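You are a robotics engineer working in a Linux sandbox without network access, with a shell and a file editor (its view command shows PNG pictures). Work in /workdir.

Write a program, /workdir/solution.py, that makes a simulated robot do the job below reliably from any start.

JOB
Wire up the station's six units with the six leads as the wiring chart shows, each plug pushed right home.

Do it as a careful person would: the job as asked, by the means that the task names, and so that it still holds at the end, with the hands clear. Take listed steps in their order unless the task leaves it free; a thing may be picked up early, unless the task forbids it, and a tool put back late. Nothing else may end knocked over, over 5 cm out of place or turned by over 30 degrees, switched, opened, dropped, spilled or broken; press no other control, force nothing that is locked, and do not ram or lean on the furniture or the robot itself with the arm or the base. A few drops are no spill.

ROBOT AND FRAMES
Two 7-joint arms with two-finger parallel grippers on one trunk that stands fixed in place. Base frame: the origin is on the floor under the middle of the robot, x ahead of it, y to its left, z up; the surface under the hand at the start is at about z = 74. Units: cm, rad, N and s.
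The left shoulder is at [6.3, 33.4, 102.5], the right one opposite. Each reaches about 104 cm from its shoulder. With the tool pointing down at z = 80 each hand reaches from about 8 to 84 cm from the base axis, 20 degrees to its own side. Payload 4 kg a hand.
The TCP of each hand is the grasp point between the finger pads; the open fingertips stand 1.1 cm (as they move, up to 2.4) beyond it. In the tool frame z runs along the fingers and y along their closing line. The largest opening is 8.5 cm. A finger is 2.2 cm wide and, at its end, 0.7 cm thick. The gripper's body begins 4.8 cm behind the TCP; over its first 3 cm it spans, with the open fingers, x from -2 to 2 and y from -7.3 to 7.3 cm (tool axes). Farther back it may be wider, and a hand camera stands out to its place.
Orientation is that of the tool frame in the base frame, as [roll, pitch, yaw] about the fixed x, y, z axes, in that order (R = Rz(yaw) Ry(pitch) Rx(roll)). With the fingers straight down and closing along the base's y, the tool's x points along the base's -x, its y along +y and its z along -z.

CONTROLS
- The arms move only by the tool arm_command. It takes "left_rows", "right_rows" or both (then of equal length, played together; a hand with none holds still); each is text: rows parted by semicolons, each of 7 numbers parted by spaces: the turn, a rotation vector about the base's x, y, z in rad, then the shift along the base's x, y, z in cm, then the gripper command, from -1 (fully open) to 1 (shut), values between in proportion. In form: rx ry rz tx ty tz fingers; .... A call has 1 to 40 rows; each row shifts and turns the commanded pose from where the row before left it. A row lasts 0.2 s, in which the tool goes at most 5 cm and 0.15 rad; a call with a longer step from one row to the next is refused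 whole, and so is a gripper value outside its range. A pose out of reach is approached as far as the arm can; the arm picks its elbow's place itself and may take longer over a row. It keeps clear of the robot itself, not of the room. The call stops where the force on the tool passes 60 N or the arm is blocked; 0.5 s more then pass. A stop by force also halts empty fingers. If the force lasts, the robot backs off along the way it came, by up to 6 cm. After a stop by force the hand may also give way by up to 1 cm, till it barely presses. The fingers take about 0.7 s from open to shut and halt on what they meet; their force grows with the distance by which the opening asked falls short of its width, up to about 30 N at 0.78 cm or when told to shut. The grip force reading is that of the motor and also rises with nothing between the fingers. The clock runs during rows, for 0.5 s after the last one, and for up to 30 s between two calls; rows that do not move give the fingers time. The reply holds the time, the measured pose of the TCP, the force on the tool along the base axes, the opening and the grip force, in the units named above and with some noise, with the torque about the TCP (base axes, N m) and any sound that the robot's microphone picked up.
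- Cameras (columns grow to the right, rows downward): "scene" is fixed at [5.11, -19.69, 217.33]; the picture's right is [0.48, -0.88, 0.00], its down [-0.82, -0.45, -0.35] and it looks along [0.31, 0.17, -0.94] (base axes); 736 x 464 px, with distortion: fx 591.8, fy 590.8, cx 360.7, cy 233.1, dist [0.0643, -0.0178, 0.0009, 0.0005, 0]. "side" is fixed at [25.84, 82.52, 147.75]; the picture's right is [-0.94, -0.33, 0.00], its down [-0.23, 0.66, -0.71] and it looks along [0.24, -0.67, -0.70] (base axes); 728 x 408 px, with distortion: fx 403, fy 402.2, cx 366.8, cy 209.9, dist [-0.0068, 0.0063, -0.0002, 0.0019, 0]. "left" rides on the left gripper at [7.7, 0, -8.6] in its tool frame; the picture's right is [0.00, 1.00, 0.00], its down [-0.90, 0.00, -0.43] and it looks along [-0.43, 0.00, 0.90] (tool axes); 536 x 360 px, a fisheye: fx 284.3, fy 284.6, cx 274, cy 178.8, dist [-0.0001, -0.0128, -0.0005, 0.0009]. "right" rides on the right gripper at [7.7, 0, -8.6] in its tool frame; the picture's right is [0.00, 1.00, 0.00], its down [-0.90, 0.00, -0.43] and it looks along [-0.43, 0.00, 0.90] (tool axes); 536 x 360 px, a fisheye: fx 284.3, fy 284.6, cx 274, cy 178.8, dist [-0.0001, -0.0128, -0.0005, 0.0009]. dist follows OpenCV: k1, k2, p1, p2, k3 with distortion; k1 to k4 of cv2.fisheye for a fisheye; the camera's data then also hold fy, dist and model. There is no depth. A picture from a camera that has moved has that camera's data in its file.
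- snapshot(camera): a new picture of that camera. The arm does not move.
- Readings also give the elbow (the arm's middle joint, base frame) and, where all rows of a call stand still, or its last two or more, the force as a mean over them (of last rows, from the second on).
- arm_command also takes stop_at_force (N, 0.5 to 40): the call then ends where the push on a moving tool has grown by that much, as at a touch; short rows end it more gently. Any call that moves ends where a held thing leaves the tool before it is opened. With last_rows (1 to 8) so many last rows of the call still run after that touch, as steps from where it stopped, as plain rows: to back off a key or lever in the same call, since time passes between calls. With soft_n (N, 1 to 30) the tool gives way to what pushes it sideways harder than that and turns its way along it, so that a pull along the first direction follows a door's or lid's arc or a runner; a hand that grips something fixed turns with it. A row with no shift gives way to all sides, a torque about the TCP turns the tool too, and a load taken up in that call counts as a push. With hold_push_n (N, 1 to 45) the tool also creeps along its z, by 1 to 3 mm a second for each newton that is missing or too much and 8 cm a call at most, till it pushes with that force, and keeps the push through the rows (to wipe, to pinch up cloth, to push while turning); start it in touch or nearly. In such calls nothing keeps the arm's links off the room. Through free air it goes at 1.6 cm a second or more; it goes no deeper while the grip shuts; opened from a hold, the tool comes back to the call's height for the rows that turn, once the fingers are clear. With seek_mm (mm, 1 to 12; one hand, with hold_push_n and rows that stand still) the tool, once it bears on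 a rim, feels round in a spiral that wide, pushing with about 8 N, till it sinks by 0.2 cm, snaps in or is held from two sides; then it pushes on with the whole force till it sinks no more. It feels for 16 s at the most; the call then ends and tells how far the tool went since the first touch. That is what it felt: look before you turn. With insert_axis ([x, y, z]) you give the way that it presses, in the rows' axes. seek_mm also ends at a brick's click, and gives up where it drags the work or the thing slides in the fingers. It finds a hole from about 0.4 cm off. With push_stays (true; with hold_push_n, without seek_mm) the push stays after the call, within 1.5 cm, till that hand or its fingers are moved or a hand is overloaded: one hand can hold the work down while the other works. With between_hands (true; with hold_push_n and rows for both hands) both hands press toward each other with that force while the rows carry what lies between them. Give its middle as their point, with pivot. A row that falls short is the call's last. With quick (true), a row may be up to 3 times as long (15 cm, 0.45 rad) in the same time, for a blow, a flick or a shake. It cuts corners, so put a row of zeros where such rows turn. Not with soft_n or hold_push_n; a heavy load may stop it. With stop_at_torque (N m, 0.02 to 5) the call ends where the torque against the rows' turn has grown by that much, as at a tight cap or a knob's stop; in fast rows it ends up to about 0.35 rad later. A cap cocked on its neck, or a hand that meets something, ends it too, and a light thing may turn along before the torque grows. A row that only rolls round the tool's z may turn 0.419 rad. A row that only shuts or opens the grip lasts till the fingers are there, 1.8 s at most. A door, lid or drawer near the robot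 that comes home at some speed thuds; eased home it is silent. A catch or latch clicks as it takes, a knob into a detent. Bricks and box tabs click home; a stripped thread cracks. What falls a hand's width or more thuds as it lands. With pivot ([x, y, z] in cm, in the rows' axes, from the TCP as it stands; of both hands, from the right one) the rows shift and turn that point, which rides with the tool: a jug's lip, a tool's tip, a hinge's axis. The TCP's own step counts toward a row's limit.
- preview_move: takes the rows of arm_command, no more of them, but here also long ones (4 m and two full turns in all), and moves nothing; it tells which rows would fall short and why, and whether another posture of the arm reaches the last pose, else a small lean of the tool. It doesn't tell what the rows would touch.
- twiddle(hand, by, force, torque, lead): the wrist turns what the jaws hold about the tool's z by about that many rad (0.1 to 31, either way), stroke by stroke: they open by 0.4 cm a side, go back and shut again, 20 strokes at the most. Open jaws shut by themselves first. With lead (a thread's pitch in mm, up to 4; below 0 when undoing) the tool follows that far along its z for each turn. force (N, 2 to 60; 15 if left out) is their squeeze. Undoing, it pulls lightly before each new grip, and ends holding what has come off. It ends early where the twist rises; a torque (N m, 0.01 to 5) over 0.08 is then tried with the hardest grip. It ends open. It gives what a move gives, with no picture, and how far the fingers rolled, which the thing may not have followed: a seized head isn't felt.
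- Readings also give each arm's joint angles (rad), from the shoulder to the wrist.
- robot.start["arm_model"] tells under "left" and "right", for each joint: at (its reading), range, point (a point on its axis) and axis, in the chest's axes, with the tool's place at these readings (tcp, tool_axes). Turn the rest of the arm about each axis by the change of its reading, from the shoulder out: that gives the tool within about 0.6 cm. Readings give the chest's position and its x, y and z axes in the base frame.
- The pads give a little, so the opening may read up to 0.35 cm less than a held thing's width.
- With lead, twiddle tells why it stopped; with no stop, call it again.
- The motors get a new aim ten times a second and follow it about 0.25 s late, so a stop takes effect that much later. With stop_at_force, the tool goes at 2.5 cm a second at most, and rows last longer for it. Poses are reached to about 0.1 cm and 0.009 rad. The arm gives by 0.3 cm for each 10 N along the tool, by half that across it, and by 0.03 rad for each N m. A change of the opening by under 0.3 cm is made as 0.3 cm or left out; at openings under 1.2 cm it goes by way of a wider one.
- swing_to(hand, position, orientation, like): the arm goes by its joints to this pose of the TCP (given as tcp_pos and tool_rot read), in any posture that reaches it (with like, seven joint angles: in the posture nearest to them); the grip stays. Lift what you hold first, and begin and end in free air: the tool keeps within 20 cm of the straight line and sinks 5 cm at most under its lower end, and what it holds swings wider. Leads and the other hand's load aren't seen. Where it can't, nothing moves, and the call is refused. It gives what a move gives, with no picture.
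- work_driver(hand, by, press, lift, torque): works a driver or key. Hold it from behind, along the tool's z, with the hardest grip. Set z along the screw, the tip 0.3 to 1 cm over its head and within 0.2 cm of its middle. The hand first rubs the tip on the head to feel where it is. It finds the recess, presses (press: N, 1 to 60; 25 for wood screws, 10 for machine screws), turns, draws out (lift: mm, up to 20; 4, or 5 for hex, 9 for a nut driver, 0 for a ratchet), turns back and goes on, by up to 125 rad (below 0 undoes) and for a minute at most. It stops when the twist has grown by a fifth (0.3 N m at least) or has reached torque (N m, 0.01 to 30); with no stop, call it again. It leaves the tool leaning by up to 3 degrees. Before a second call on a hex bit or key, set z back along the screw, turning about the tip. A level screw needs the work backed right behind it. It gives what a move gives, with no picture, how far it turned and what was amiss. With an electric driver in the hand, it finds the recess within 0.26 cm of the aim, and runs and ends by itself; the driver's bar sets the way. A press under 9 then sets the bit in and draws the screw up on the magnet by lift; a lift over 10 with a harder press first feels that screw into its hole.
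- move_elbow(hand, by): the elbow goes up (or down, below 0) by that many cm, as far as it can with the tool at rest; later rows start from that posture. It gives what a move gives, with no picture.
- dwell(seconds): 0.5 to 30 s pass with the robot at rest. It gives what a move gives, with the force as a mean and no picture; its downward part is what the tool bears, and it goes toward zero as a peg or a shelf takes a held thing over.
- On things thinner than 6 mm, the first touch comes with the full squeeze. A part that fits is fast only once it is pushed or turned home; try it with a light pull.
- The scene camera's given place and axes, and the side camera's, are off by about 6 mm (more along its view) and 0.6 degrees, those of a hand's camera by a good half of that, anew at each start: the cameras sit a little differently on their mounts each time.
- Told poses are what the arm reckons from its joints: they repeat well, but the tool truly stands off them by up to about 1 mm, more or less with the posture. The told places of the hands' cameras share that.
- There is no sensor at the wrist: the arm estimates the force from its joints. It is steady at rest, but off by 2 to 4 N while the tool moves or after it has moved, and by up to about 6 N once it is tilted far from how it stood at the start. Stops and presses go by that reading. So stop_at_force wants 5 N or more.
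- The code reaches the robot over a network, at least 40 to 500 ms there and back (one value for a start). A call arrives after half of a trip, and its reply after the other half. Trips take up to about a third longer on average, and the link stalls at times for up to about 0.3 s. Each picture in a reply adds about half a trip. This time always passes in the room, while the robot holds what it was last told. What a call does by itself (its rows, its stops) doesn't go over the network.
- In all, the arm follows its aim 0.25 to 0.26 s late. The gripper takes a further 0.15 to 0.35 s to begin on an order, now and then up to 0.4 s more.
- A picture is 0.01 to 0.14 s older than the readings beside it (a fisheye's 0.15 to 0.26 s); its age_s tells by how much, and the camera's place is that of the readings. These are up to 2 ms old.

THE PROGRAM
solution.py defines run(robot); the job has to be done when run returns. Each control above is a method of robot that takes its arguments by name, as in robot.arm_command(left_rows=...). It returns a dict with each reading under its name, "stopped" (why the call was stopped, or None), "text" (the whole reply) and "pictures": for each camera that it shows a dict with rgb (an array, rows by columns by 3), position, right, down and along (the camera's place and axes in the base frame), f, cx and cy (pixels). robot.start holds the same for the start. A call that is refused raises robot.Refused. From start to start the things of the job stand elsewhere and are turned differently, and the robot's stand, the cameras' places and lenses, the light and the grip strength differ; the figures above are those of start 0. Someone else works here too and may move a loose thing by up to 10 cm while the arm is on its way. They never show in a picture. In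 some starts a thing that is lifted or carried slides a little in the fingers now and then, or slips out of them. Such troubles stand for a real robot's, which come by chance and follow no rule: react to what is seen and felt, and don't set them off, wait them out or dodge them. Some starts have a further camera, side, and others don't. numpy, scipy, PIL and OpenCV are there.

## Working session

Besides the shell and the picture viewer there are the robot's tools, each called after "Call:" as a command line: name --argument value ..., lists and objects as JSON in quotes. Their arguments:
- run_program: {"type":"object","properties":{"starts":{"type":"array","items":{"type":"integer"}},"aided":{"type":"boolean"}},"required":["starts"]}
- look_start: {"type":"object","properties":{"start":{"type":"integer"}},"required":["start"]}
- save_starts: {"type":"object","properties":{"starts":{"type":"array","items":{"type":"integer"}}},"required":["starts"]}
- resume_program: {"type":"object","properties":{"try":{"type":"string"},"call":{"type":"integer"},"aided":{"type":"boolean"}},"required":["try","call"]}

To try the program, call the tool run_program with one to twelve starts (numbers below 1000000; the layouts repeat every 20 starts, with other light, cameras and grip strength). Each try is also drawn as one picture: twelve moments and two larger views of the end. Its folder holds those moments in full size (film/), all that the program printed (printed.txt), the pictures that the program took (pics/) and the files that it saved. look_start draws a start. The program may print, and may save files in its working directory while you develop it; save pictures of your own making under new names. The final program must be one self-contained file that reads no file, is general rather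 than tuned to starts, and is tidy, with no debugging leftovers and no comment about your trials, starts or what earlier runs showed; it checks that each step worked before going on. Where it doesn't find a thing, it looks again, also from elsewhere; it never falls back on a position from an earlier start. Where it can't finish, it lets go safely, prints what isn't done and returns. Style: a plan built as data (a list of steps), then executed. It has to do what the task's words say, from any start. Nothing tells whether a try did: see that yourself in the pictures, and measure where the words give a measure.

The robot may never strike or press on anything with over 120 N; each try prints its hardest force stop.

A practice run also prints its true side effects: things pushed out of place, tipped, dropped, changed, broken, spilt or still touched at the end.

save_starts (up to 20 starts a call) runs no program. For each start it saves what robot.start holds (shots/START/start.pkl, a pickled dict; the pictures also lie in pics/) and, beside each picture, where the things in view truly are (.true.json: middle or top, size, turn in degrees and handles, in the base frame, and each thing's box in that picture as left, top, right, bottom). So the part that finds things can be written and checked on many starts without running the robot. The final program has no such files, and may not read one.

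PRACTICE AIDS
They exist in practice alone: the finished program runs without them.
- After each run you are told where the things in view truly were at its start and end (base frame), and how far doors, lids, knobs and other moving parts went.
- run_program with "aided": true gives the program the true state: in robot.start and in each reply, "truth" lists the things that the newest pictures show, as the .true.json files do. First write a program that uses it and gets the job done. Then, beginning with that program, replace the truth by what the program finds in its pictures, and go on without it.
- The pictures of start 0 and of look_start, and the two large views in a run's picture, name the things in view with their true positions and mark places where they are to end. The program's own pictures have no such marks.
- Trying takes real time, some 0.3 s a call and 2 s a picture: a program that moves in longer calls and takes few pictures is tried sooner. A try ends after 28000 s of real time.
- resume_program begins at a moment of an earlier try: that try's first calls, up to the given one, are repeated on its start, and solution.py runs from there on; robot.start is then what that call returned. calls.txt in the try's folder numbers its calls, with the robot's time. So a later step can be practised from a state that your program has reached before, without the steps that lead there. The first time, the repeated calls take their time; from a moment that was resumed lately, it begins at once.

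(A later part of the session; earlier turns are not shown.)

```bash
cd /workdir && cat src/a_head.py src/b_view.py src/c_station.py src/d_arms.py
```

```text
"""Wires up the station: six leads, twelve plugs, found and checked with the hand cameras.

The wiring chart is the list CHART. make_plan() turns it into a list of steps, run() executes them.
Lengths are in cm, angles in rad. The station's own frame has its origin on the table below the middle
of the units' front faces, x into the units, y to the left and z up.
"""
import contextlib
import functools
import itertools
import math
from collections import namedtuple

import cv2
import numpy as np
from scipy import ndimage
from scipy.optimize import least_squares, minimize
from scipy.spatial.distance import cdist
from scipy.spatial.transform import Rotation

# ---------------------------------------------------------------- the job and its parts

CHART = {
    "yellow": (("CAMERA", "NET"), ("SWITCH", "1")),
    "white": (("SWITCH", "3"), ("INTERFACE", "NET")),
    "red": (("SUPPLY", "12 V"), ("INTERFACE", "DC")),
    "green": (("INTERFACE", "TOOL"), ("DRIVER", "DATA")),
    "orange": (("SUPPLY", "24 V"), ("DRIVER", "DC")),
    "black": (("DRIVER", "STOP"), ("STOP LAMP", "IN")),
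}

# A plug's body, its nose (length, width, height) and the mouth of its socket (width, height).
Kind = namedtuple("Kind", "round length width height nose mouth")
NET = Kind(False, 2.8, 1.5, 1.4, (1.1, 1.17, 0.8), (1.35, 1.0))
DATA = Kind(False, 3.0, 1.7, 1.1, (0.8, 1.2, 0.45), (1.4, 0.65))
POWER = Kind(True, 3.1, 1.2, 1.2, (0.8, 0.55, 0.55), (0.7, 0.7))
JACK = Kind(True, 2.7, 1.1, 1.1, (1.35, 0.35, 0.35), (0.5, 0.5))
KINDS = {"yellow": NET, "white": NET, "red": POWER, "green": DATA, "orange": POWER, "black": JACK}
COLOURS = list(KINDS)
SLEEVE = 1.1  # length of the strain relief behind a plug's body
CORD = 0.4  # thickness of a cord
CORD_LENGTH = 27.0

# A unit's middle (y), width, depth, height, the height of a lens or lamp on it, and its colour.
Unit = namedtuple("Unit", "y width depth height knob colour")
UNITS = {
    "CAMERA": Unit(38.0, 7.0, 6.0, 8.5, 2.2, (0.95, 0.95, 0.95)),
    "SWITCH": Unit(24.0, 13.0, 7.5, 7.5, 0.0, (0.35, 0.35, 0.37)),
    "INTERFACE": Unit(6.5, 14.0, 8.0, 8.0, 0.0, (0.4, 0.45, 0.8)),
    "SUPPLY": Unit(-9.5, 10.0, 10.0, 8.0, 0.0, (1.3, 1.3, 1.28)),
    "DRIVER": Unit(-25.0, 13.0, 8.0, 7.5, 0.0, (0.3, 0.65, 0.45)),
    "STOP LAMP": Unit(-38.5, 6.0, 6.0, 7.5, 2.6, (1.3, 1.1, 0.35)),
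}
# Each socket's kind and its place (y) from the middle of its unit.
SOCKETS = {
    ("CAMERA", "NET"): (NET, 0.0),
    ("SWITCH", "1"): (NET, 4.0), ("SWITCH", "2"): (NET, 0.0), ("SWITCH", "3"): (NET, -4.0),
    ("INTERFACE", "NET"): (NET, 4.3), ("INTERFACE", "DC"): (POWER, 0.0), ("INTERFACE", "TOOL"): (DATA, -4.3),
    ("SUPPLY", "12 V"): (POWER, 2.3), ("SUPPLY", "24 V"): (POWER, -2.3),
    ("DRIVER", "DATA"): (DATA, 4.0), ("DRIVER", "DC"): (POWER, 0.0), ("DRIVER", "STOP"): (JACK, -4.0),
    ("STOP LAMP", "IN"): (JACK, 0.0),
}
SOCKET_HEIGHT = 4.0
ROW_END = 42.7  # from the middle of the row to the outer feet
TABLE_EDGE = -30.0  # the table's front edge, from the units' faces
TABLE_Z = 74.0  # the table's rough height; the true one is measured
TABLE_COLOUR = np.array([0.82, 1.0, 1.12], np.float32)  # colours are taken relative to the table's

HANDS = ("left", "right")
SIDE = {"left": 1, "right": -1}
X, Y, Z = np.eye(3)


class Setback(Exception):
    """Something did not work out; the step can be tried again. sort tells which remedy suits."""

    def __init__(self, message, sort="missed"):
        super().__init__(message)
        self.sort = sort


def turn(axis, angle):
    return Rotation.from_rotvec(np.asarray(axis, float) * angle).as_matrix()


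def tool_axes(yaw, tilt, lean=0.0):
    """Fingers down, hand camera behind them; tilt swings the fingers forward, lean to the left."""
    return turn(Z, yaw) @ turn(X, lean) @ turn(Y, -tilt) @ np.diag([-1.0, 1.0, -1.0])


def yaw_of(axes):
    return math.atan2(-axes[1, 0], -axes[0, 0])


def wrap(angle):
    return (angle + math.pi) % math.tau - math.pi


def ahead(yaw):
    return np.array([math.cos(yaw), math.sin(yaw), 0.0])


# ---------------------------------------------------------------- pictures

class View:
    """A hand camera's picture: fisheye geometry, and colours balanced to the table's."""

    def __init__(self, picture, mount=None):
        u, _, v = np.linalg.svd(np.array([picture["right"], picture["down"], picture["along"]], float))
        self.told_axes, self.told_place = u @ v, np.array(picture["position"], float)
        self.focal = np.array([picture["f"], picture.get("fy", picture["f"])])
        self.centre = np.array([picture["cx"], picture["cy"]])
        self.dist = np.array(picture["dist"], float)
        self.set_mount(np.zeros(6) if mount is None else mount)
        rgb = np.asarray(picture["rgb"], np.float32)
        red, green, blue = np.moveaxis(cv2.GaussianBlur(rgb, (0, 0), 1.0), -1, 0)
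        table = (green > 1.05 * red) & (blue > green) & (blue < 1.3 * green) & (green > 60)
        self.image = rgb / (np.median(rgb[table], 0) if table.sum() > 500 else 150 * TABLE_COLOUR) * TABLE_COLOUR
        self.size = np.array(rgb.shape[1::-1])

    def set_mount(self, mount):
        """mount: how far the camera is off its told pose; a shift and a turn in its own axes."""
        self.place = self.told_place + mount[:3] @ self.told_axes
        self.axes = Rotation.from_rotvec(mount[3:]).as_matrix() @ self.told_axes

    def bend(self, angle):
        a, k = angle * angle, self.dist
        return 1 + a * (k[0] + a * (k[1] + a * (k[2] + a * k[3])))

    def pixel(self, points):
        q = (np.asarray(points, float) - self.place) @ self.axes.T
        radius = np.hypot(q[..., 0], q[..., 1]) + 1e-9
        angle = np.minimum(np.arctan2(radius, q[..., 2]), 1.6)
        return q[..., :2] * (angle * self.bend(angle) / radius)[..., None] * self.focal + self.centre

    def ray(self, pixels):
        m = (np.asarray(pixels, float) - self.centre) / self.focal
        radius = np.hypot(m[..., 0], m[..., 1]) + 1e-9
        angle = radius
        for _ in range(5):
            angle = radius / self.bend(angle)
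        return np.concatenate([m * (np.sin(angle) / radius)[..., None], np.cos(angle)[..., None]], -1) @ self.axes

    def on_level(self, pixels, z):
        ray = self.ray(pixels)
        return self.place + ray * ((z - self.place[2]) / np.minimum(ray[..., 2], -0.05))[..., None]

    def shows(self, points, margin=6):
        pixels = self.pixel(points)
        inside = ((pixels > margin) & (pixels < self.size - margin)).all(-1)
        return inside & (np.linalg.norm(pixels - self.centre, axis=-1) < 1.02 * self.focal[0] - margin)

    def sample(self, layer, points, outside=0.0, blend=cv2.INTER_LINEAR):
        """The layer's values at a 2-D array of points."""
        pixels = self.pixel(points).astype(np.float32)
        return cv2.remap(layer, pixels[..., 0], pixels[..., 1], blend, borderValue=(outside,) * 3)


def grid(origin, first, second, steps_first, steps_second):
    return origin + steps_first[:, None, None] * first + steps_second[None, :, None] * second


def tint(colours):
    """Warmth, greenness and brightness, scaled so that 1 is a clear difference."""
    red, green, blue = np.moveaxis(np.asarray(colours, np.float32), -1, 0)
    total = red + green + blue + 0.15
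    return np.stack([8 * (red - blue) / total, 6 * (2 * green - red - blue) / total, 1.5 * np.log(total)], -1)


# ---------------------------------------------------------------- the station

class Station:
    """The row of units: its frame, and where each socket was measured."""

    def __init__(self, x, y, yaw, z=TABLE_Z):
        self.origin, self.yaw, self.axes = np.array([x, y, z], float), yaw, turn(Z, yaw)
        self.sockets = {name: self.to_base([0.0, UNITS[name[0]].y + y, SOCKET_HEIGHT])
                        for name, (_, y) in SOCKETS.items()}

    def to_base(self, points):
        return self.origin + np.asarray(points, float) @ self.axes.T

    def to_own(self, points):
        return (np.asarray(points, float) - self.origin) @ self.axes

    def under_loop(self, colour, points, margin=0.0):
        """Which points lie where this lead hangs once both plugs are in. A margin below 0 leaves out the tip."""
        right, left = sorted(self.to_own(self.sockets[name])[1] for name in CHART[colour])
        depth = 4.0 + math.sqrt(max(CORD_LENGTH ** 2 - (left - right) ** 2, 0)) / 2
        x, y, _ = np.moveaxis(self.to_own(points), -1, 0)
        return (x > -depth - margin) & (abs(y - (left + right) / 2) < (left - right) / 2 + 3.0 + max(margin, 0))


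def find_station(views):
    """Slides a coloured model of the row over the table. Returns the best place and how well it fits."""
    points, colours = [], []
    for unit in UNITS.values():
        for y in unit.y + np.linspace(-1, 1, 7) * (unit.width / 2 - 0.4):
            top = [((x, y, unit.height), unit.colour) for x in np.linspace(0.4, unit.depth - 0.8, 4)]
            front = [((0, y, z), 0.7 * np.array(unit.colour)) for z in (0.5, 1.5, unit.height - 0.6)]
            for point, colour in top + front + [((x, y, 0), 0.85 * TABLE_COLOUR) for x in (-0.5, -1.5)]:
                points.append(point)
                colours.append(colour)
    points, colours = np.array(points) + TABLE_Z * Z, tint(colours)
    layers = [tint(view.image) for view in views]

    def fit(poses):
        cos, sin = np.cos(poses[:, 2:]), np.sin(poses[:, 2:])
        placed = np.stack([poses[:, :1] + cos * points[:, 0] - sin * points[:, 1],
                           poses[:, 1:2] + sin * points[:, 0] + cos * points[:, 1],
                           np.broadcast_to(points[:, 2], (len(poses), len(points)))], -1)
        return np.mean([np.exp(-((view.sample(layer, placed, 9.0) - colours) ** 2).sum(-1)).mean(-1)
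                        for view, layer in zip(views, layers)], 0)

    poses = np.array([(x, y, yaw) for x in np.arange(40, 86, 2.0) for y in np.arange(-36, 30, 2.0)
                      for yaw in np.arange(-3, 4) * 0.08])
    best = poses[np.concatenate([fit(part) for part in np.array_split(poses, 10)]).argmax()]
    simplex = best + np.vstack([np.zeros(3), np.diag([1.0, 1.0, 0.03])])
    result = minimize(lambda pose: -fit(pose[None])[0], best, method="Nelder-Mead",
                      options={"initial_simplex": simplex, "xatol": 0.01, "fatol": 1e-3})
    return Station(*result.x), -result.fun


def find_mouth(view, station, name, reach):
    """Looks for a socket's dark mouth in its pale frame. Returns its pixel, or None."""
    kind, place, step = SOCKETS[name][0], station.sockets[name], 0.05
    if not view.shows(place, 15):
        return None
    across, up = np.arange(-18, 19) * step, np.arange(-16, 17) * step
    y, z = np.meshgrid(across, up, indexing="ij")
    if kind.round:
        outside = np.hypot(y, z) - kind.mouth[0] / 2
    else:
        outside = np.maximum(abs(y) - kind.mouth[0] / 2, abs(z) - kind.mouth[1] / 2)
    pattern = np.clip(0.5 + outside / 0.2, 0, 1).astype(np.float32)
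    extra = round(reach / step)
    points = grid(place, station.axes[:, 1], Z, np.arange(-18 - extra, 19 + extra) * step,
                  np.arange(-16 - extra, 17 + extra) * step)
    patch = view.sample(view.image[..., 1:].mean(-1), points)
    match = cv2.matchTemplate(patch, pattern, cv2.TM_CCOEFF_NORMED)
    i, j = np.unravel_index(match.argmax(), match.shape)
    if match[i, j] < 0.8 or not (0 < i < 2 * extra and 0 < j < 2 * extra):
        return None
    di, dj = [(a - c) / (2 * (a - 2 * b + c) - 1e-9) for a, b, c in (match[i - 1:i + 2, j], match[i, j - 1:j + 2])]
    return view.pixel(place + step * ((i + di - extra) * station.axes[:, 1] + (j + dj - extra) * Z))


def calibrate(station, views):
    """Fits the station, its sockets and both cameras' mounts to the socket mouths that the views show.

    Returns the station, the mounts, and the sockets that were seen at least twice where the fit puts them.
    """
    names, mounts = list(SOCKETS), {}
    slack = np.concatenate([[5.0, 5.0, 0.2, 0.02], np.tile([0.4] * 3 + [0.007] * 3, 2),
                            np.tile([0.03, 0.06, 0.03], len(names))])
    first = np.concatenate([station.origin[:2], [station.yaw, station.origin[2]], np.zeros(len(slack) - 4)])

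    def apply(change):
        values = first + change
        fitted = Station(*values[:4])
        for name, offset in zip(names, values[16:].reshape(-1, 3)):
            fitted.sockets[name] += fitted.axes @ offset
        for hand, mount in zip(HANDS, values[4:16].reshape(2, 6)):
            mounts[hand] = mount
            for view in views[hand]:
                view.set_mount(mount)
        return fitted

    def errors(change):
        fitted = apply(change)
        return np.array([view.pixel(fitted.sockets[name]) - pixel for view, name, pixel in marks]).reshape(-1, 2)

    change = np.zeros(len(slack))
    for reach in (1.5, 0.4):
        station = apply(change)
        marks = [(view, name, find_mouth(view, station, name, reach)) for hand in HANDS for view in views[hand]
                 for name in names if np.linalg.norm(station.sockets[name] - view.place) < 33]
        marks = [mark for mark in marks if mark[2] is not None]
        change = least_squares(lambda values: np.concatenate([2 * errors(values).ravel(), values / slack]),
                               change, x_scale=slack, loss="soft_l1").x
    good = [mark[1] for mark, error in zip(marks, errors(change)) if np.linalg.norm(error) < 1.5]
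    return apply(change), mounts, {name for name in names if good.count(name) >= 2}


# ---------------------------------------------------------------- the arms

FULL_OPENING = 8.5
TOUCH = 7  # N, the force that ends a careful move
CAMERA = np.array([7.6, 0.0, -8.6])  # the hand camera's place in the tool's frame
WRIST = 31.0  # from the TCP back to the wrist's centre
# With the wrist turned over like this, the last joint is in the middle of its range when the hand faces ahead.
POSTURE = [-0.7, 0.35, -0.95, 1.6, -2.85, -1.3, -0.3]


class Arms:
    """Moves the hands through poses (place, axes), and keeps track of what they were last told."""

    def __init__(self, robot):
        self.robot, self.reply, self.sounds = robot, robot.start, ""
        self.aim = {hand: self.pose(hand) for hand in HANDS}
        self.opening = {hand: FULL_OPENING for hand in HANDS}
        self.mount = {hand: np.zeros(6) for hand in HANDS}
        chest, axes = np.array(self.reply["chest position"]), np.array(self.reply["chest axes"])
        self.shoulder = {hand: chest + self.reply["arm_model"][hand]["point"][1] @ axes for hand in HANDS}

    def pose(self, hand):
        return (np.array(self.reply[hand + "_tcp_pos"], float),
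                Rotation.from_euler("xyz", self.reply[hand + "_tool_rot"]).as_matrix())

    def width(self, hand):
        return self.reply[hand + "_grip_width"]

    def listen(self, reply):
        self.sounds += " ".join(line for line in reply["text"].splitlines() if line.startswith("heard"))
        return reply

    def heard(self, sound):
        """Whether this sound has come since it was last asked for."""
        came, self.sounds = sound in self.sounds, self.sounds.replace(sound, "")
        return came

    def in_posture(self, hand):
        joints = self.reply[hand + "_joint angles"]
        return joints[5] < 0 and abs(joints[6]) < 2.0

    def reach_to_spare(self, hand, pose):
        distance = np.linalg.norm(pose[0] - WRIST * pose[1][:, 2] - self.shoulder[hand])
        return min(distance - 25.0, 72.5 - distance)

    def can_follow(self, hand, *poses):
        rows = self.text(hand, self.rows(hand, poses, 100.0, 0.5))
        return "fall short" not in self.robot.preview_move(**{hand + "_rows": rows})["text"]

    def swing(self, hand, place):
        """Goes to the working posture, fingers down and facing ahead."""
        self.reply = self.robot.swing_to(hand=hand, position=[float(value) for value in place],
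                                         orientation=[math.pi, 0.0, math.pi], like=POSTURE)
        self.aim[hand] = self.pose(hand)

    def rows(self, hand, poses, step=4.0, spin=0.13):
        """Rows that lead through the poses. A wide turn goes by way of facing ahead, within the wrist's range."""
        path, rows = [self.aim[hand]], []
        for place, axes in poses:
            yaws = yaw_of(path[-1][1]), yaw_of(axes)
            if abs(yaws[0] - yaws[1]) > 2.8:
                path.append(((path[-1][0] + place) / 2, tool_axes(np.mean(yaws), 0.1)))
            path.append((place, axes))
        for (place, axes), (next_place, next_axes) in zip(path, path[1:]):
            shift, twist = next_place - place, Rotation.from_matrix(next_axes @ axes.T).as_rotvec()
            count = max(1, math.ceil(max(np.linalg.norm(shift) / step, np.linalg.norm(twist) / spin)))
            rows += [np.concatenate([twist, shift]) / count] * count
        return rows

    def text(self, hand, rows):
        fingers = 1 - 2 * self.opening[hand] / FULL_OPENING
        return "; ".join(" ".join("%.5f" % value for value in (*row, fingers)) for row in rows)

    def send(self, rows, **options):
        """Plays the rows of one or both hands. Returns why they were stopped, or None."""
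        count = max(map(len, rows.values()))
        rows = {hand: list(part) + [np.zeros(6)] * (count - len(part)) for hand, part in rows.items()}
        for first in range(0, count, 40):
            parts = {hand: part[first:first + 40] for hand, part in rows.items()}
            self.reply = self.listen(self.robot.arm_command(
                **{hand + "_rows": self.text(hand, part) for hand, part in parts.items()}, **options))
            trace(self, parts, options)  # DEV
            for hand, part in parts.items():
                place, axes = self.aim[hand]
                for row in part:
                    place, axes = place + row[3:], Rotation.from_rotvec(row[:3]).as_matrix() @ axes
                astray = hand + " hand out of reach" in self.reply["text"]
                self.aim[hand] = self.pose(hand) if self.reply["stopped"] or astray else (place, axes)
            if self.reply["stopped"]:
                return self.reply["stopped"]
        return None

    def move(self, hand, *poses, step=4.0, spin=0.13, **options):
        return self.send({hand: self.rows(hand, poses, step, spin)}, **options)

    def creep(self, hand, *poses, step=0.5):
        """Moves until something resists. Returns whether it did.

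        The force reading jumps when the arm sets off, so a touch counts once it has come twice at one place.
        """
        for pose in poses:
            touches = []
            while self.move(hand, pose, step=step, stop_at_force=TOUCH):
                touches.append(self.pose(hand)[0])
                again = len(touches) > 1 and np.linalg.norm(touches[-1] - touches[-2]) < 0.7
                if again or len(touches) > 2 or "as was asked" not in self.reply["text"]:
                    return True
        return False

    def reach(self, hand, pose, step=2.0):
        """Goes to a pose in free air, and makes up for what the hand then stands off it."""
        for _ in range(3):
            stopped = self.send({hand: self.rows(hand, [pose], step) + [np.zeros(6)]})
            place, axes = self.pose(hand)
            if np.linalg.norm(place - pose[0]) < 0.12 and Rotation.from_matrix(axes @ pose[1].T).magnitude() < 0.02:
                return
            self.aim[hand] = place, axes
            if stopped:
                break
        if np.linalg.norm(place - pose[0]) > 0.25:
            raise Setback("the %s hand does not get there" % hand)

    def rest(self, hand, rows=1, **options):
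        return self.send({hand: [np.zeros(6)] * rows}, **options)

    def grip(self, hand, opening):
        self.opening[hand] = opening
        return self.rest(hand)

    def look(self, hand):
        picture = self.listen(self.robot.snapshot(camera=hand))
        keep(self, hand, picture)  # DEV
        return View(picture["pictures"][hand], self.mount[hand])


def camera_pose(place, yaw, tilt):
    """The hand's pose that brings its camera to this place."""
    axes = tool_axes(yaw, tilt)
    return place - axes @ CAMERA, axes
```

```bash
cd /workdir && cat src/e_plugs.py src/f_grasps.py; cat build.py
```

```text
# ---------------------------------------------------------------- finding plugs

# Hue (degrees) and strength of each lead's colour, as it differs from the table's.
HUES = {"yellow": (14, 1.2), "orange": (-5, 1.25), "red": (-21, 1.0), "green": (84, 0.48), "white": (-2, 0.44)}
HIDDEN, BARE = -2, -1
CELL = 0.2  # the spacing of points at which the table is looked at


class Layers:
    """For each lead, how much of each pixel it covers; and which pixels show the table top at all.

    With gloss, grey counts as black: seen from straight above, a black plug is mostly highlight.
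    """

    def __init__(self, view, station, solids, gloss=False):
        image = cv2.GaussianBlur(view.image, (0, 0), 0.6)
        light = image.sum(-1) / TABLE_COLOUR.sum()
        red, green, blue = np.moveaxis(image - light[..., None] * TABLE_COLOUR, -1, 0)
        warm, lush = red - blue, green - (red + blue) / 2
        hue, strength = np.degrees(np.arctan2(lush, warm)), np.hypot(warm, lush) / (light + 0.05)
        lit = light > 0.3
        bare = (strength < 0.12) & (light > 0.35)
        self.view, (self.open, inland) = view, open_view(view, station, solids, bare)
        cores = {"green": (hue > 50) & (hue < 130) & (strength > 0.27) & lit,
                 "yellow": (hue > 5) & (hue < 35) & (strength > 0.55) & lit,
                 "orange": (hue > -13) & (hue <= 5) & (strength > 0.55) & lit,
                 "red": (hue > -45) & (hue <= -13) & (strength > 0.55) & (light > 0.2)}
        plain = inland & ~ndimage.binary_dilation(np.any(list(cores.values()), 0), iterations=2)
        ground = cv2.GaussianBlur(np.where(bare, light, 0), (0, 0), 12) + 1e-3
        ground /= cv2.GaussianBlur(bare.astype(np.float32), (0, 0), 12) + 1e-3
        cores["white"] = (warm > 0.2 * ground) & (light > 1.08 * ground) & plain
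        dark_line = light < 0.64 * np.minimum(cv2.morphologyEx(light, cv2.MORPH_CLOSE, np.ones((7, 7))), ground)
        grey = gloss * (light < 0.9 * ground) * np.minimum(strength / 0.27, 1)
        cores["black"] = ((light < 0.52 * ground) & (strength > 0.08) | dark_line | (grey > 0.7)) & plain
        gaps = np.array([ndimage.distance_transform_edt(~ndimage.binary_opening(cores[colour], np.ones((1, 2))))
                         for colour in COLOURS])
        self.owner = np.where(gaps.min(0) <= 3.5, gaps.argmin(0), BARE)
        self.cover = {}
        for index, colour in enumerate(COLOURS):
            if colour == "black":
                cover = np.maximum((0.78 - light / ground) / 0.42, grey)
            else:
                angle, full = HUES[colour]
                cover = (warm * math.cos(math.radians(angle)) + lush * math.sin(math.radians(angle))) / (full * ground)
            self.cover[colour] = np.where(self.owner == index, np.clip(cover, 0, 1.2), 0).astype(np.float32)
        self.anything = np.max(list(self.cover.values()), 0)
        self.labels = np.where(self.open, np.where(self.anything > 0.3, self.owner, BARE), HIDDEN).astype(np.float32)

    def labels_at(self, points):
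        """For each point the index of the lead that shows there, or BARE, or HIDDEN."""
        labels = self.view.sample(self.labels, points, HIDDEN, cv2.INTER_NEAREST)
        return np.where(np.linalg.norm(points - self.view.place, axis=-1) < 50, labels, HIDDEN)


def leads_within(pictures, station, region):
    """For each lead, the points of the table that it covers within a region (a test for points)."""
    spots = grid(station.to_base([0, 0, CORD / 2]), *station.axes.T[:2],
                 np.arange(TABLE_EDGE + 2, -1.5, CELL), np.arange(-56, 56, CELL))
    seen = [np.where(region(spots), layers.labels_at(spots), HIDDEN) for layers in pictures]
    return {colour: max((spots[labels == index] for labels in seen), key=len) for index, colour in enumerate(COLOURS)}


def length_of(points):
    """How much cord it takes to cover these points of the table."""
    return len(points) * CELL ** 2 / CORD


def corners(low, high):
    return np.array([(x, y, z) for x in (low[0], high[0]) for y in (low[1], high[1]) for z in (low[2], high[2])])


def edge_points(box, count):
    """Points along the edges of a box that is given by its eight corners."""
    return np.concatenate([np.linspace(box[i], box[i | bit], count) for i in range(8) for bit in (1, 2, 4)
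                           if not i & bit])


def unit_boxes():
    """The units and what stands on them, as (low, high) corners in the station's frame."""
    boxes = []
    for unit in UNITS.values():
        boxes.append(((0, unit.y - unit.width / 2, 0), (unit.depth, unit.y + unit.width / 2, unit.height)))
        if unit.knob:
            boxes.append(((2.0, unit.y - 1.5, unit.height), (5.5, unit.y + 1.5, unit.height + unit.knob)))
    return np.array(boxes, float)


def fingertip(opening):
    """How far the fingertips stand beyond the TCP; they swing on a linkage."""
    return math.sqrt(5.72 ** 2 - (opening / 2 - 0.53) ** 2) - 3.27


def finger_boxes(opening):
    """The fingers and their linkage, as (low, high) corners in the tool's frame."""
    half, tip = opening / 2, fingertip(opening)
    one = [((-1.1, half, tip - 1.9), (1.1, half + 0.8, tip)),
           ((-1.1, half, tip - 3.8), (1.1, half + 1.4, tip - 1.9)),
           ((-1.95, half, tip - 6.0), (1.95, half + 1.6, tip - 3.8)),
           ((-1.4, half, tip - 6.0), (1.4, half + 3.2, tip - 4.3)),
           ((-1.4, half, tip - 4.3), (1.4, half + 2.4, tip - 3.5)),
           ((-1.95, 0.6, -7.5), (1.95, half + 1.6, tip - 6.0))]
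    return np.array(one + [((a[0], -b[1], a[2]), (b[0], -a[1], b[2])) for a, b in one])


def tip_corners(opening):
    boxes = finger_boxes(opening)
    return np.concatenate([corners(*boxes[0]), corners(*boxes[len(boxes) // 2])])


def hand_boxes(opening):
    """Fingers, knuckles, body and camera, as (low, high) corners in the tool's frame."""
    knuckles = max(6.0, opening / 2 + 3.1)
    return np.concatenate([finger_boxes(opening),
                           [((-1.95, -knuckles, -8.5), (1.95, knuckles, fingertip(opening) - 6.0)),
                            ((-3.8, -4.3, -14.0), (3.8, 4.3, -7.1)), ((4.0, -2.5, -12.0), (10.0, 2.5, -7.0))]])


def open_view(view, station, solids, bare):
    """The pixels that show the table or its rim, hidden by none of the solids; and those well inside the rim."""
    hidden = np.zeros(view.size[::-1], np.uint8)
    for solid in solids:
        points = edge_points(solid, 6)
        points = points[(points - view.place) @ view.axes[2] > 0]
        if len(points) > 2:
            cv2.fillConvexPoly(hidden, cv2.convexHull(view.pixel(points).round().astype(np.int32)), 1)
    pixels = np.stack(np.meshgrid(*map(np.arange, view.size)), -1)
    spots = station.to_own(view.on_level(pixels, station.origin[2]))[..., :2]
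    shown = spots[..., 0] < np.where(abs(spots[..., 1]) < ROW_END, 0.0, 14.0)
    shown &= np.linalg.norm(pixels - view.centre, axis=-1) < 1.02 * view.focal[0]
    shown &= ~ndimage.binary_dilation(hidden, iterations=2) & (pixels[..., 1] < view.size[1] - 25)
    table = ndimage.binary_opening(bare & shown, np.ones((3, 3)), iterations=4)
    if not table.any():
        raise Setback("the picture shows no table")
    coarse = spots[::4, ::4]
    beyond = outside_by(np.concatenate([spots[table][::7], [(5, ROW_END), (5, -ROW_END)]]), coarse.reshape(-1, 2))
    beyond = cv2.resize(beyond.reshape(coarse.shape[:2]), tuple(view.size))
    return shown & (beyond < 3.0), beyond < -0.4


class Plug(namedtuple("Plug", "colour place yaw pitch roll score")):
    """A plug's pose: the middle of its body, and where its nose points."""

    @property
    def kind(self):
        return KINDS[self.colour]

    @property
    def axes(self):
        return turn(Z, self.yaw) @ turn(Y, -self.pitch) @ turn(X, self.roll)


def plug_parts(kind):
    """The corners of a plug's body, sleeve and nose, in its own frame (x toward the nose)."""
    angles = np.arange(12) * math.tau / 12
    circle = np.stack([np.cos(angles), np.sin(angles)], 1) * 0.505
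    section = circle if kind.round else np.array([(-0.5, -0.5), (-0.5, 0.5), (0.5, 0.5), (0.5, -0.5)])

    def prism(*slices):
        return np.array([(x, y, z) for x, shape in slices for y, z in shape])

    half, body, nose = kind.length / 2, section * (kind.width, kind.height), section * kind.nose[1:]
    return (prism((-half, body), (half, body)), prism((-half, circle * 0.8), (-half - SLEEVE, circle * 0.6)),
            prism((half, nose), (half + kind.nose[0], nose)))


def outside_by(outline, pixels):
    """How far each pixel lies outside the convex hull of the outline's points (below 0: inside)."""
    hull = outline[cv2.convexHull(outline.astype(np.float32), returnPoints=False)[:, 0]]
    sides = np.roll(hull, -1, 0) - hull
    normals = np.stack([sides[:, 1], -sides[:, 0]], 1) / (np.linalg.norm(sides, axis=1, keepdims=True) + 1e-9)
    return (pixels @ normals.T - (hull * normals).sum(1)).max(1)


class Patch:
    """The pixels round a plug in one picture, to which its silhouette is fitted."""

    def __init__(self, layers, plug, margin):
        self.view, self.parts, self.white = layers.view, plug_parts(plug.kind), plug.colour == "white"
        outlines = self.outlines(plug)
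        reach = margin * self.view.focal[0] / np.linalg.norm(plug.place - self.view.place) + 2
        every = np.concatenate(outlines)
        low = np.clip(every.min(0) - reach, 0, self.view.size).astype(int)
        high = np.clip(every.max(0) + reach, 0, self.view.size).astype(int)
        pixels = np.stack(np.meshgrid(*map(np.arange, low, high)), -1).reshape(-1, 2)
        middle = self.view.pixel(plug.place)
        rear = self.view.pixel(plug.place - plug.axes[:, 0] * (plug.kind.length / 2 + SLEEVE - 0.2))
        pixels = pixels[(outside_by(every, pixels) < reach) & ((pixels - rear) @ (middle - rear) > 0)]
        owner = layers.owner[pixels[:, 1], pixels[:, 0]]
        foreign = (owner != COLOURS.index(plug.colour)) & (layers.anything[pixels[:, 1], pixels[:, 0]] > 0.25)
        usable = layers.open[pixels[:, 1], pixels[:, 0]] & ~foreign
        if self.white:
            usable &= (outside_by(outlines[2], pixels) > 1.5) | (outside_by(outlines[0], pixels) < 0.5)
        self.share = usable.mean() if len(usable) else 0.0
        self.pixels = pixels[usable]
        self.seen = layers.cover[plug.colour][self.pixels[:, 1], self.pixels[:, 0]]
        inner = self.seen[self.drawn(plug) > 0.9]
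        self.level = np.percentile(inner, 60) if len(inner) > 5 else 0.0
        self.seen = np.clip(self.seen / max(self.level, 0.5) * 1.5 - 0.2, 0, 1)

    def outlines(self, plug):
        axes = plug.axes
        return [self.view.pixel(plug.place + part @ axes.T) for part in self.parts]

    def drawn(self, plug):
        body, sleeve, _ = self.outlines(plug)
        gap = np.minimum(outside_by(body, self.pixels), outside_by(sleeve, self.pixels))
        return 0.5 - 0.5 * np.tanh(gap / 1.2)

    def overlap(self, plug):
        drawn = self.drawn(plug)
        return np.minimum(drawn, self.seen).sum() / (np.maximum(drawn, self.seen).sum() + 1e-6)


def fit_plug(plug, pictures, free=(0, 1, 3), margins=(0.9, 0.5)):
    """Moves a plug until its silhouette fits the pictures. free: which of x, y, z, yaw, pitch, roll may change."""
    free, slack = list(free), np.array([3.0, 3.0, 0.5, 1.0, 0.2, 0.3])[list(free)]
    first = np.array([*plug.place, plug.yaw, plug.pitch, plug.roll])

    def posed(change):
        pose = first.copy()
        pose[free] += change
        return plug._replace(place=pose[:3], yaw=wrap(pose[3]), pitch=pose[4], roll=pose[5])

    change, patches = np.zeros(len(free)), []
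    for margin in margins:
        patches = [Patch(layers, posed(change), margin) for layers in pictures]
        patches = [patch for patch in patches if patch.share > 0.33 and len(patch.pixels) > 60]
        if not patches:
            return plug._replace(score=0.0)

        def misfit(values):
            return np.concatenate([patch.drawn(posed(values)) - patch.seen for patch in patches] + [values / slack])

        change = least_squares(misfit, change, x_scale=slack, max_nfev=15, xtol=1e-3, ftol=1e-3).x
    return posed(change)._replace(score=min(patch.overlap(posed(change)) for patch in patches))


def cord_behind(layers, plug):
    """How surely a cord leaves the plug at its rear end (0 to 1)."""
    end = plug.place - ahead(plug.yaw) * (plug.kind.length / 2 + SLEEVE)
    fan = np.array([[end - ahead(plug.yaw + angle) * distance for angle in np.linspace(-0.9, 0.9, 25)]
                    for distance in (0.5, 1.0, 1.5, 2.0, 2.5)])
    return np.clip(2.5 * layers.view.sample(layers.cover[plug.colour], fan).max(1), 0, 1).mean()


def fit_either_way(plug, pictures, **options):
    """Fits a plug of which it is not known which end is its nose."""
    trials = [fit_plug(plug._replace(place=plug.place + 0.2 * ahead(way), yaw=way), pictures, **options)
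              for way in (plug.yaw, wrap(plug.yaw + math.pi))]
    return max(trials, key=lambda trial: trial.score + 0.3 * max(cord_behind(layers, trial) for layers in pictures))


def find_plugs(layers, station, colour):
    """The plugs of one lead that lie on the table in this picture, the clearest first."""
    kind, step = KINDS[colour], 0.15
    points = grid(station.to_base([0, 0, kind.height / 2]), station.axes[:, 0], station.axes[:, 1],
                  np.arange(-36, 14, step), np.arange(-70, 70, step))
    near = np.linalg.norm(points - layers.view.place, axis=-1) < 55
    cover = layers.view.sample(layers.cover[colour] * layers.open, points) * near
    smooth = cv2.GaussianBlur(np.minimum(cover, 0.8), (0, 0), 0.55 / step)
    peaks = np.argwhere((smooth == ndimage.maximum_filter(smooth, round(3 / step))) & (smooth > 0.3))
    found = []
    for i, j in sorted(peaks, key=lambda peak: -smooth[tuple(peak)])[:12]:
        window = np.s_[max(i - 16, 0):i + 17, max(j - 16, 0):j + 17]
        weights = np.maximum(smooth[window] - 0.7 * smooth[i, j], 0).ravel()
        spots = points[window].reshape(-1, 3)
        axis = np.linalg.eigh(np.cov(spots[:, :2].T, aweights=weights))[1][:, 1]
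        middle, yaw = np.average(spots, 0, weights), math.atan2(axis[1], axis[0])
        best = fit_either_way(Plug(colour, middle, yaw, 0.0, 0.0, 0.0), [layers])
        if best.score > 0.6 and all(np.linalg.norm(best.place - other.place) > 1.5 for other in found):
            found.append(best)
    return sorted(found, key=lambda plug: -plug.score)


# ---------------------------------------------------------------- planning grasps

@functools.lru_cache(maxsize=None)
def hand_points(opening):
    """Points on the hand's surface, in the tool's frame."""
    points = []
    for low, high in hand_boxes(opening):
        steps = [np.linspace(a, b, math.ceil((b - a) / 1.1) + 1) for a, b in zip(low, high)]
        box = np.stack(np.meshgrid(*steps), -1).reshape(-1, 3)
        points.append(box[((box == low) | (box == high)).any(1)])
    return np.concatenate(points)


def gap_to_boxes(points, boxes):
    """The least distance from the points to the boxes, or to the room under them."""
    points = points[points[:, 2] < boxes[:, 1, 2].max() + 1.0, None]
    beyond = np.maximum((boxes[:, 0] - points) * (1, 1, 0), points - boxes[:, 1])
    return np.linalg.norm(np.maximum(beyond, 0), axis=-1).min(initial=99.0)


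def raised(pose, height):
    return pose[0] + height * Z, pose[1]


class Grasp(namedtuple("Grasp", "hand pose opening plug cost")):
    """A hand's pose at a plug, with the plug as it lies once the fingers have shut on it."""

    def carrying(self, place, axes):
        """The hand's pose that brings the plug to this place and these axes."""
        rotation = axes @ self.plug.axes.T
        return place + rotation @ (self.pose[0] - self.plug.place), rotation @ self.pose[1]


def body_grasps(plug, table_z):
    """All ways to take a plug by its body from above, the best first."""
    kind, grasps = plug.kind, []
    for tilt, lean, height, back, slack in itertools.product(
            (0.1, 0.0, 0.2, 0.3), (0.0, 0.1, -0.1, 0.2, -0.2, 0.3, -0.3), (0.1, 0.45), (0.5, 0.9, 0.2), (1.4, 0.8)):
        rise = 0.0 if kind.round else kind.width / 2 * math.sin(abs(lean))
        held = plug._replace(place=plug.place + rise * Z, roll=plug.roll + lean)
        axes, opening = tool_axes(plug.yaw, tilt + plug.pitch, held.roll), kind.width + slack
        middle = plug.place - back * plug.axes[:, 0]
        tips = np.concatenate([tip_corners(opening), tip_corners(kind.width)])
        above = max((table_z + height - middle[2] - (tips @ axes[2]).min()) / -axes[2, 2],
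                    fingertip(kind.width) - kind.height / 2)
        bite = fingertip(kind.width) - above - rise
        if bite > (0.12 if kind.round else 0.5 - kind.height / 2):
            cost = (2 * abs(tilt - 0.1) + (3 if kind.round else 5) * abs(lean) + abs(back - 0.5) + 0.5 * (1.4 - slack)
                    + (4.0 if kind.round else 2.0) * max(0.35 - bite, 0.0))
            grasps.append(Grasp(None, (middle - above * axes[:, 2], axes), opening, held, cost))
    return sorted(grasps, key=lambda grasp: grasp.cost)


def sleeve_grasp(plug, lean, table_z):
    """A leaning grasp just behind a plug's body, by which it can be rolled."""
    axes, opening = tool_axes(plug.yaw, 0.0, lean), 1.6
    middle = plug.place - (plug.kind.length / 2 + 1.35) * ahead(plug.yaw)
    above = (table_z + 0.05 - middle[2] - (tip_corners(opening) @ axes[2]).min()) / -axes[2, 2]
    return Grasp(None, (middle - above * axes[:, 2], axes), opening, plug, 0.0)


def cord_grasps(plug, spots, table_z):
    """All ways to take a lead at the spots (place, direction, thickness), so as to move the plug."""
    grasps = []
    for (place, direction, thickness), way, skew, tilt in itertools.product(
            spots, (0, math.pi), (0.0, 0.4, -0.4, 0.8, -0.8), (0.0, 0.35)):
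        yaw = wrap(direction + way + skew)
        axes, opening = tool_axes(yaw, tilt), (thickness + 1.1) / math.cos(skew) + 2.2 * abs(math.tan(skew))
        tcp = place - (fingertip(opening) * axes[:, 2] + (0.7 if tilt else 0.0) * axes[:, 0])
        tcp[2] = table_z - 0.08 - (tip_corners(opening) @ axes[2]).min()
        distance = np.linalg.norm((place - plug.place)[:2])
        cost = (0.25 * abs(distance - 2.8) + 1.5 * abs(skew) + 2 * tilt + 0.2 * abs(yaw)
                + (0.5 if math.cos(yaw - plug.yaw) < 0 else 0.0))
        if abs(yaw) < 2.4:
            grasps.append(Grasp(None, (tcp, axes), opening, plug, cost))
    return grasps


class Clutter:
    """A map of the table round one lead: how far each spot is from this lead, from others, and from thick things.

    With two close pictures of the same place (stereo), a spot counts as taken only if both have the same lead at
    some height above it.
    """

    STEP = 0.15

    def __init__(self, pictures, station, plug, stereo):
        self.station, self.plug, reach = station, plug, 20 if stereo else 36
        self.corner = np.array([-34.0, station.to_own(plug.place)[1] - reach, 0.0])
        self.spots = grid(station.to_base(self.corner), station.axes[:, 0], station.axes[:, 1],
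                          np.arange(0, 46, self.STEP), np.arange(0, 2 * reach, self.STEP))
        self.own, foreign = np.zeros((2, *self.spots.shape[:2]), bool)
        for height in (4.0, 3.5, 3.0, 2.5, 2.0, 1.5, 1.15, 0.85, 0.55, 0.25) if stereo else (0.3,):
            labels = np.array([layers.labels_at(self.spots + height * Z) for layers in pictures])
            lead = labels.max(0)
            taken, unseen = lead > BARE, lead == HIDDEN
            if stereo:
                taken &= ((labels == lead) | (labels == HIDDEN) & (height < 1.0)).all(0)
            self.own |= taken & (lead == COLOURS.index(plug.colour))
            foreign |= taken & (lead != COLOURS.index(plug.colour))
        along, across, _ = np.moveaxis((self.spots - plug.place) @ turn(Z, plug.yaw), -1, 0)
        half = plug.kind.length / 2
        self.on_plug = (abs(across) < plug.kind.width / 2 + 0.4) & (along > -half - 0.3) & (along < half + 1.6)
        rest = foreign | self.own & ~self.on_plug
        thick = ndimage.binary_opening(rest, iterations=3)
        masks = {"foreign": foreign | unseen, "other": rest | unseen, "thick": thick | unseen,
                 "any": foreign | self.own | unseen}
        self.distance = {name: ndimage.distance_transform_edt(~np.pad(mask[1:-1, 1:-1], 1, constant_values=True))
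                         * self.STEP for name, mask in masks.items()}

    def room(self, sort, points):
        """How far each point is from the nearest thing of that sort."""
        cells = ((self.station.to_own(points) - self.corner)[..., :2] / self.STEP).round().astype(int)
        cells = np.clip(cells, 0, np.array(self.own.shape) - 1)
        return self.distance[sort][cells[..., 0], cells[..., 1]]

    def cord_spots(self, reach):
        """Places on the lead near the plug, each with the lead's direction and thickness there."""
        cells, spots = self.spots[self.own & ~self.on_plug], []
        distances = np.linalg.norm((cells - self.plug.place)[:, :2], axis=1)
        left = cells[np.argsort(distances)][:np.sum(distances < reach)]
        while len(left):
            middle = cells[np.linalg.norm(cells - left[0], axis=1) < 0.7].mean(0)
            near = cells[np.linalg.norm(cells - middle, axis=1) < 1.2]
            left = left[np.linalg.norm(left - left[0], axis=1) > 0.8]
            if len(near) > 20:
                spreads, axes = np.linalg.eigh(np.cov(near[:, :2].T))
                if spreads[1] > 3 * spreads[0] and spreads[1] > 0.25:
                    spots.append((middle, math.atan2(axes[1, 1], axes[0, 1]), math.sqrt(12 * spreads[0])))
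        return spots


def finger_zones(grasp):
    """Points under the open fingertips, and points between them."""
    place, axes = grasp.pose
    tip, along, half = place + fingertip(grasp.opening) * axes[:, 2], np.linspace(-1.1, 1.1, 12), grasp.opening / 2
    under = half + np.linspace(0, 0.75, 5)
    return (grid(tip, axes[:, 0], axes[:, 1], along, np.concatenate([under, -under])),
            grid(tip, axes[:, 0], axes[:, 1], along, np.linspace(-half, half, 21)))


def body_is_free(grasp, clutter):
    """Whether the fingers can shut on the plug's body and catch nothing else."""
    under, between = finger_zones(grasp)
    plug, kind = grasp.plug, grasp.plug.kind
    top = np.linspace(-0.4, 0.4, 17)[:, None] * kind.length * plug.axes[:, 0] + plug.place
    if clutter.room("foreign", top).min() == 0:
        return False
    if under[..., 2].min() > clutter.station.origin[2] + CORD:
        return min(clutter.room("thick", under).min(), clutter.room("thick", between).min()) > 0.1
    return clutter.room("other", under).min() > 0.2 and clutter.room("foreign", between).min() > 0


def crowding(grasp, clutter):
    """What it costs that a grasp on a cord comes down on something, or catches another lead too."""
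    under, between = finger_zones(grasp)
    return (8 * max(0.45 - clutter.room("any", under).min(), 0) + 4 * (clutter.room("thick", under).min() == 0)
            + 5 * (clutter.room("foreign", between).min() == 0))
import sys,glob,re
files=sorted(glob.glob('/workdir/src/*.py'))
final='final' in sys.argv
out=''
for f in files:
    if final and 'z_dev' in f: continue
    t=open(f).read().rstrip()+'\n\n\n'
    if final: t=''.join(l for l in t.splitlines(True) if not l.rstrip().endswith('# DEV'))
    out+=t
for f in sys.argv[1:]:
    if f!='final': out+=open(f).read()
open('/workdir/solution.py','w').write(out.rstrip()+'\n')
compile(out,'solution.py','exec'); print(len(out.splitlines()),'lines')
```

```bash
cd /workdir && python3 build.py
```

```text
1589 lines
```

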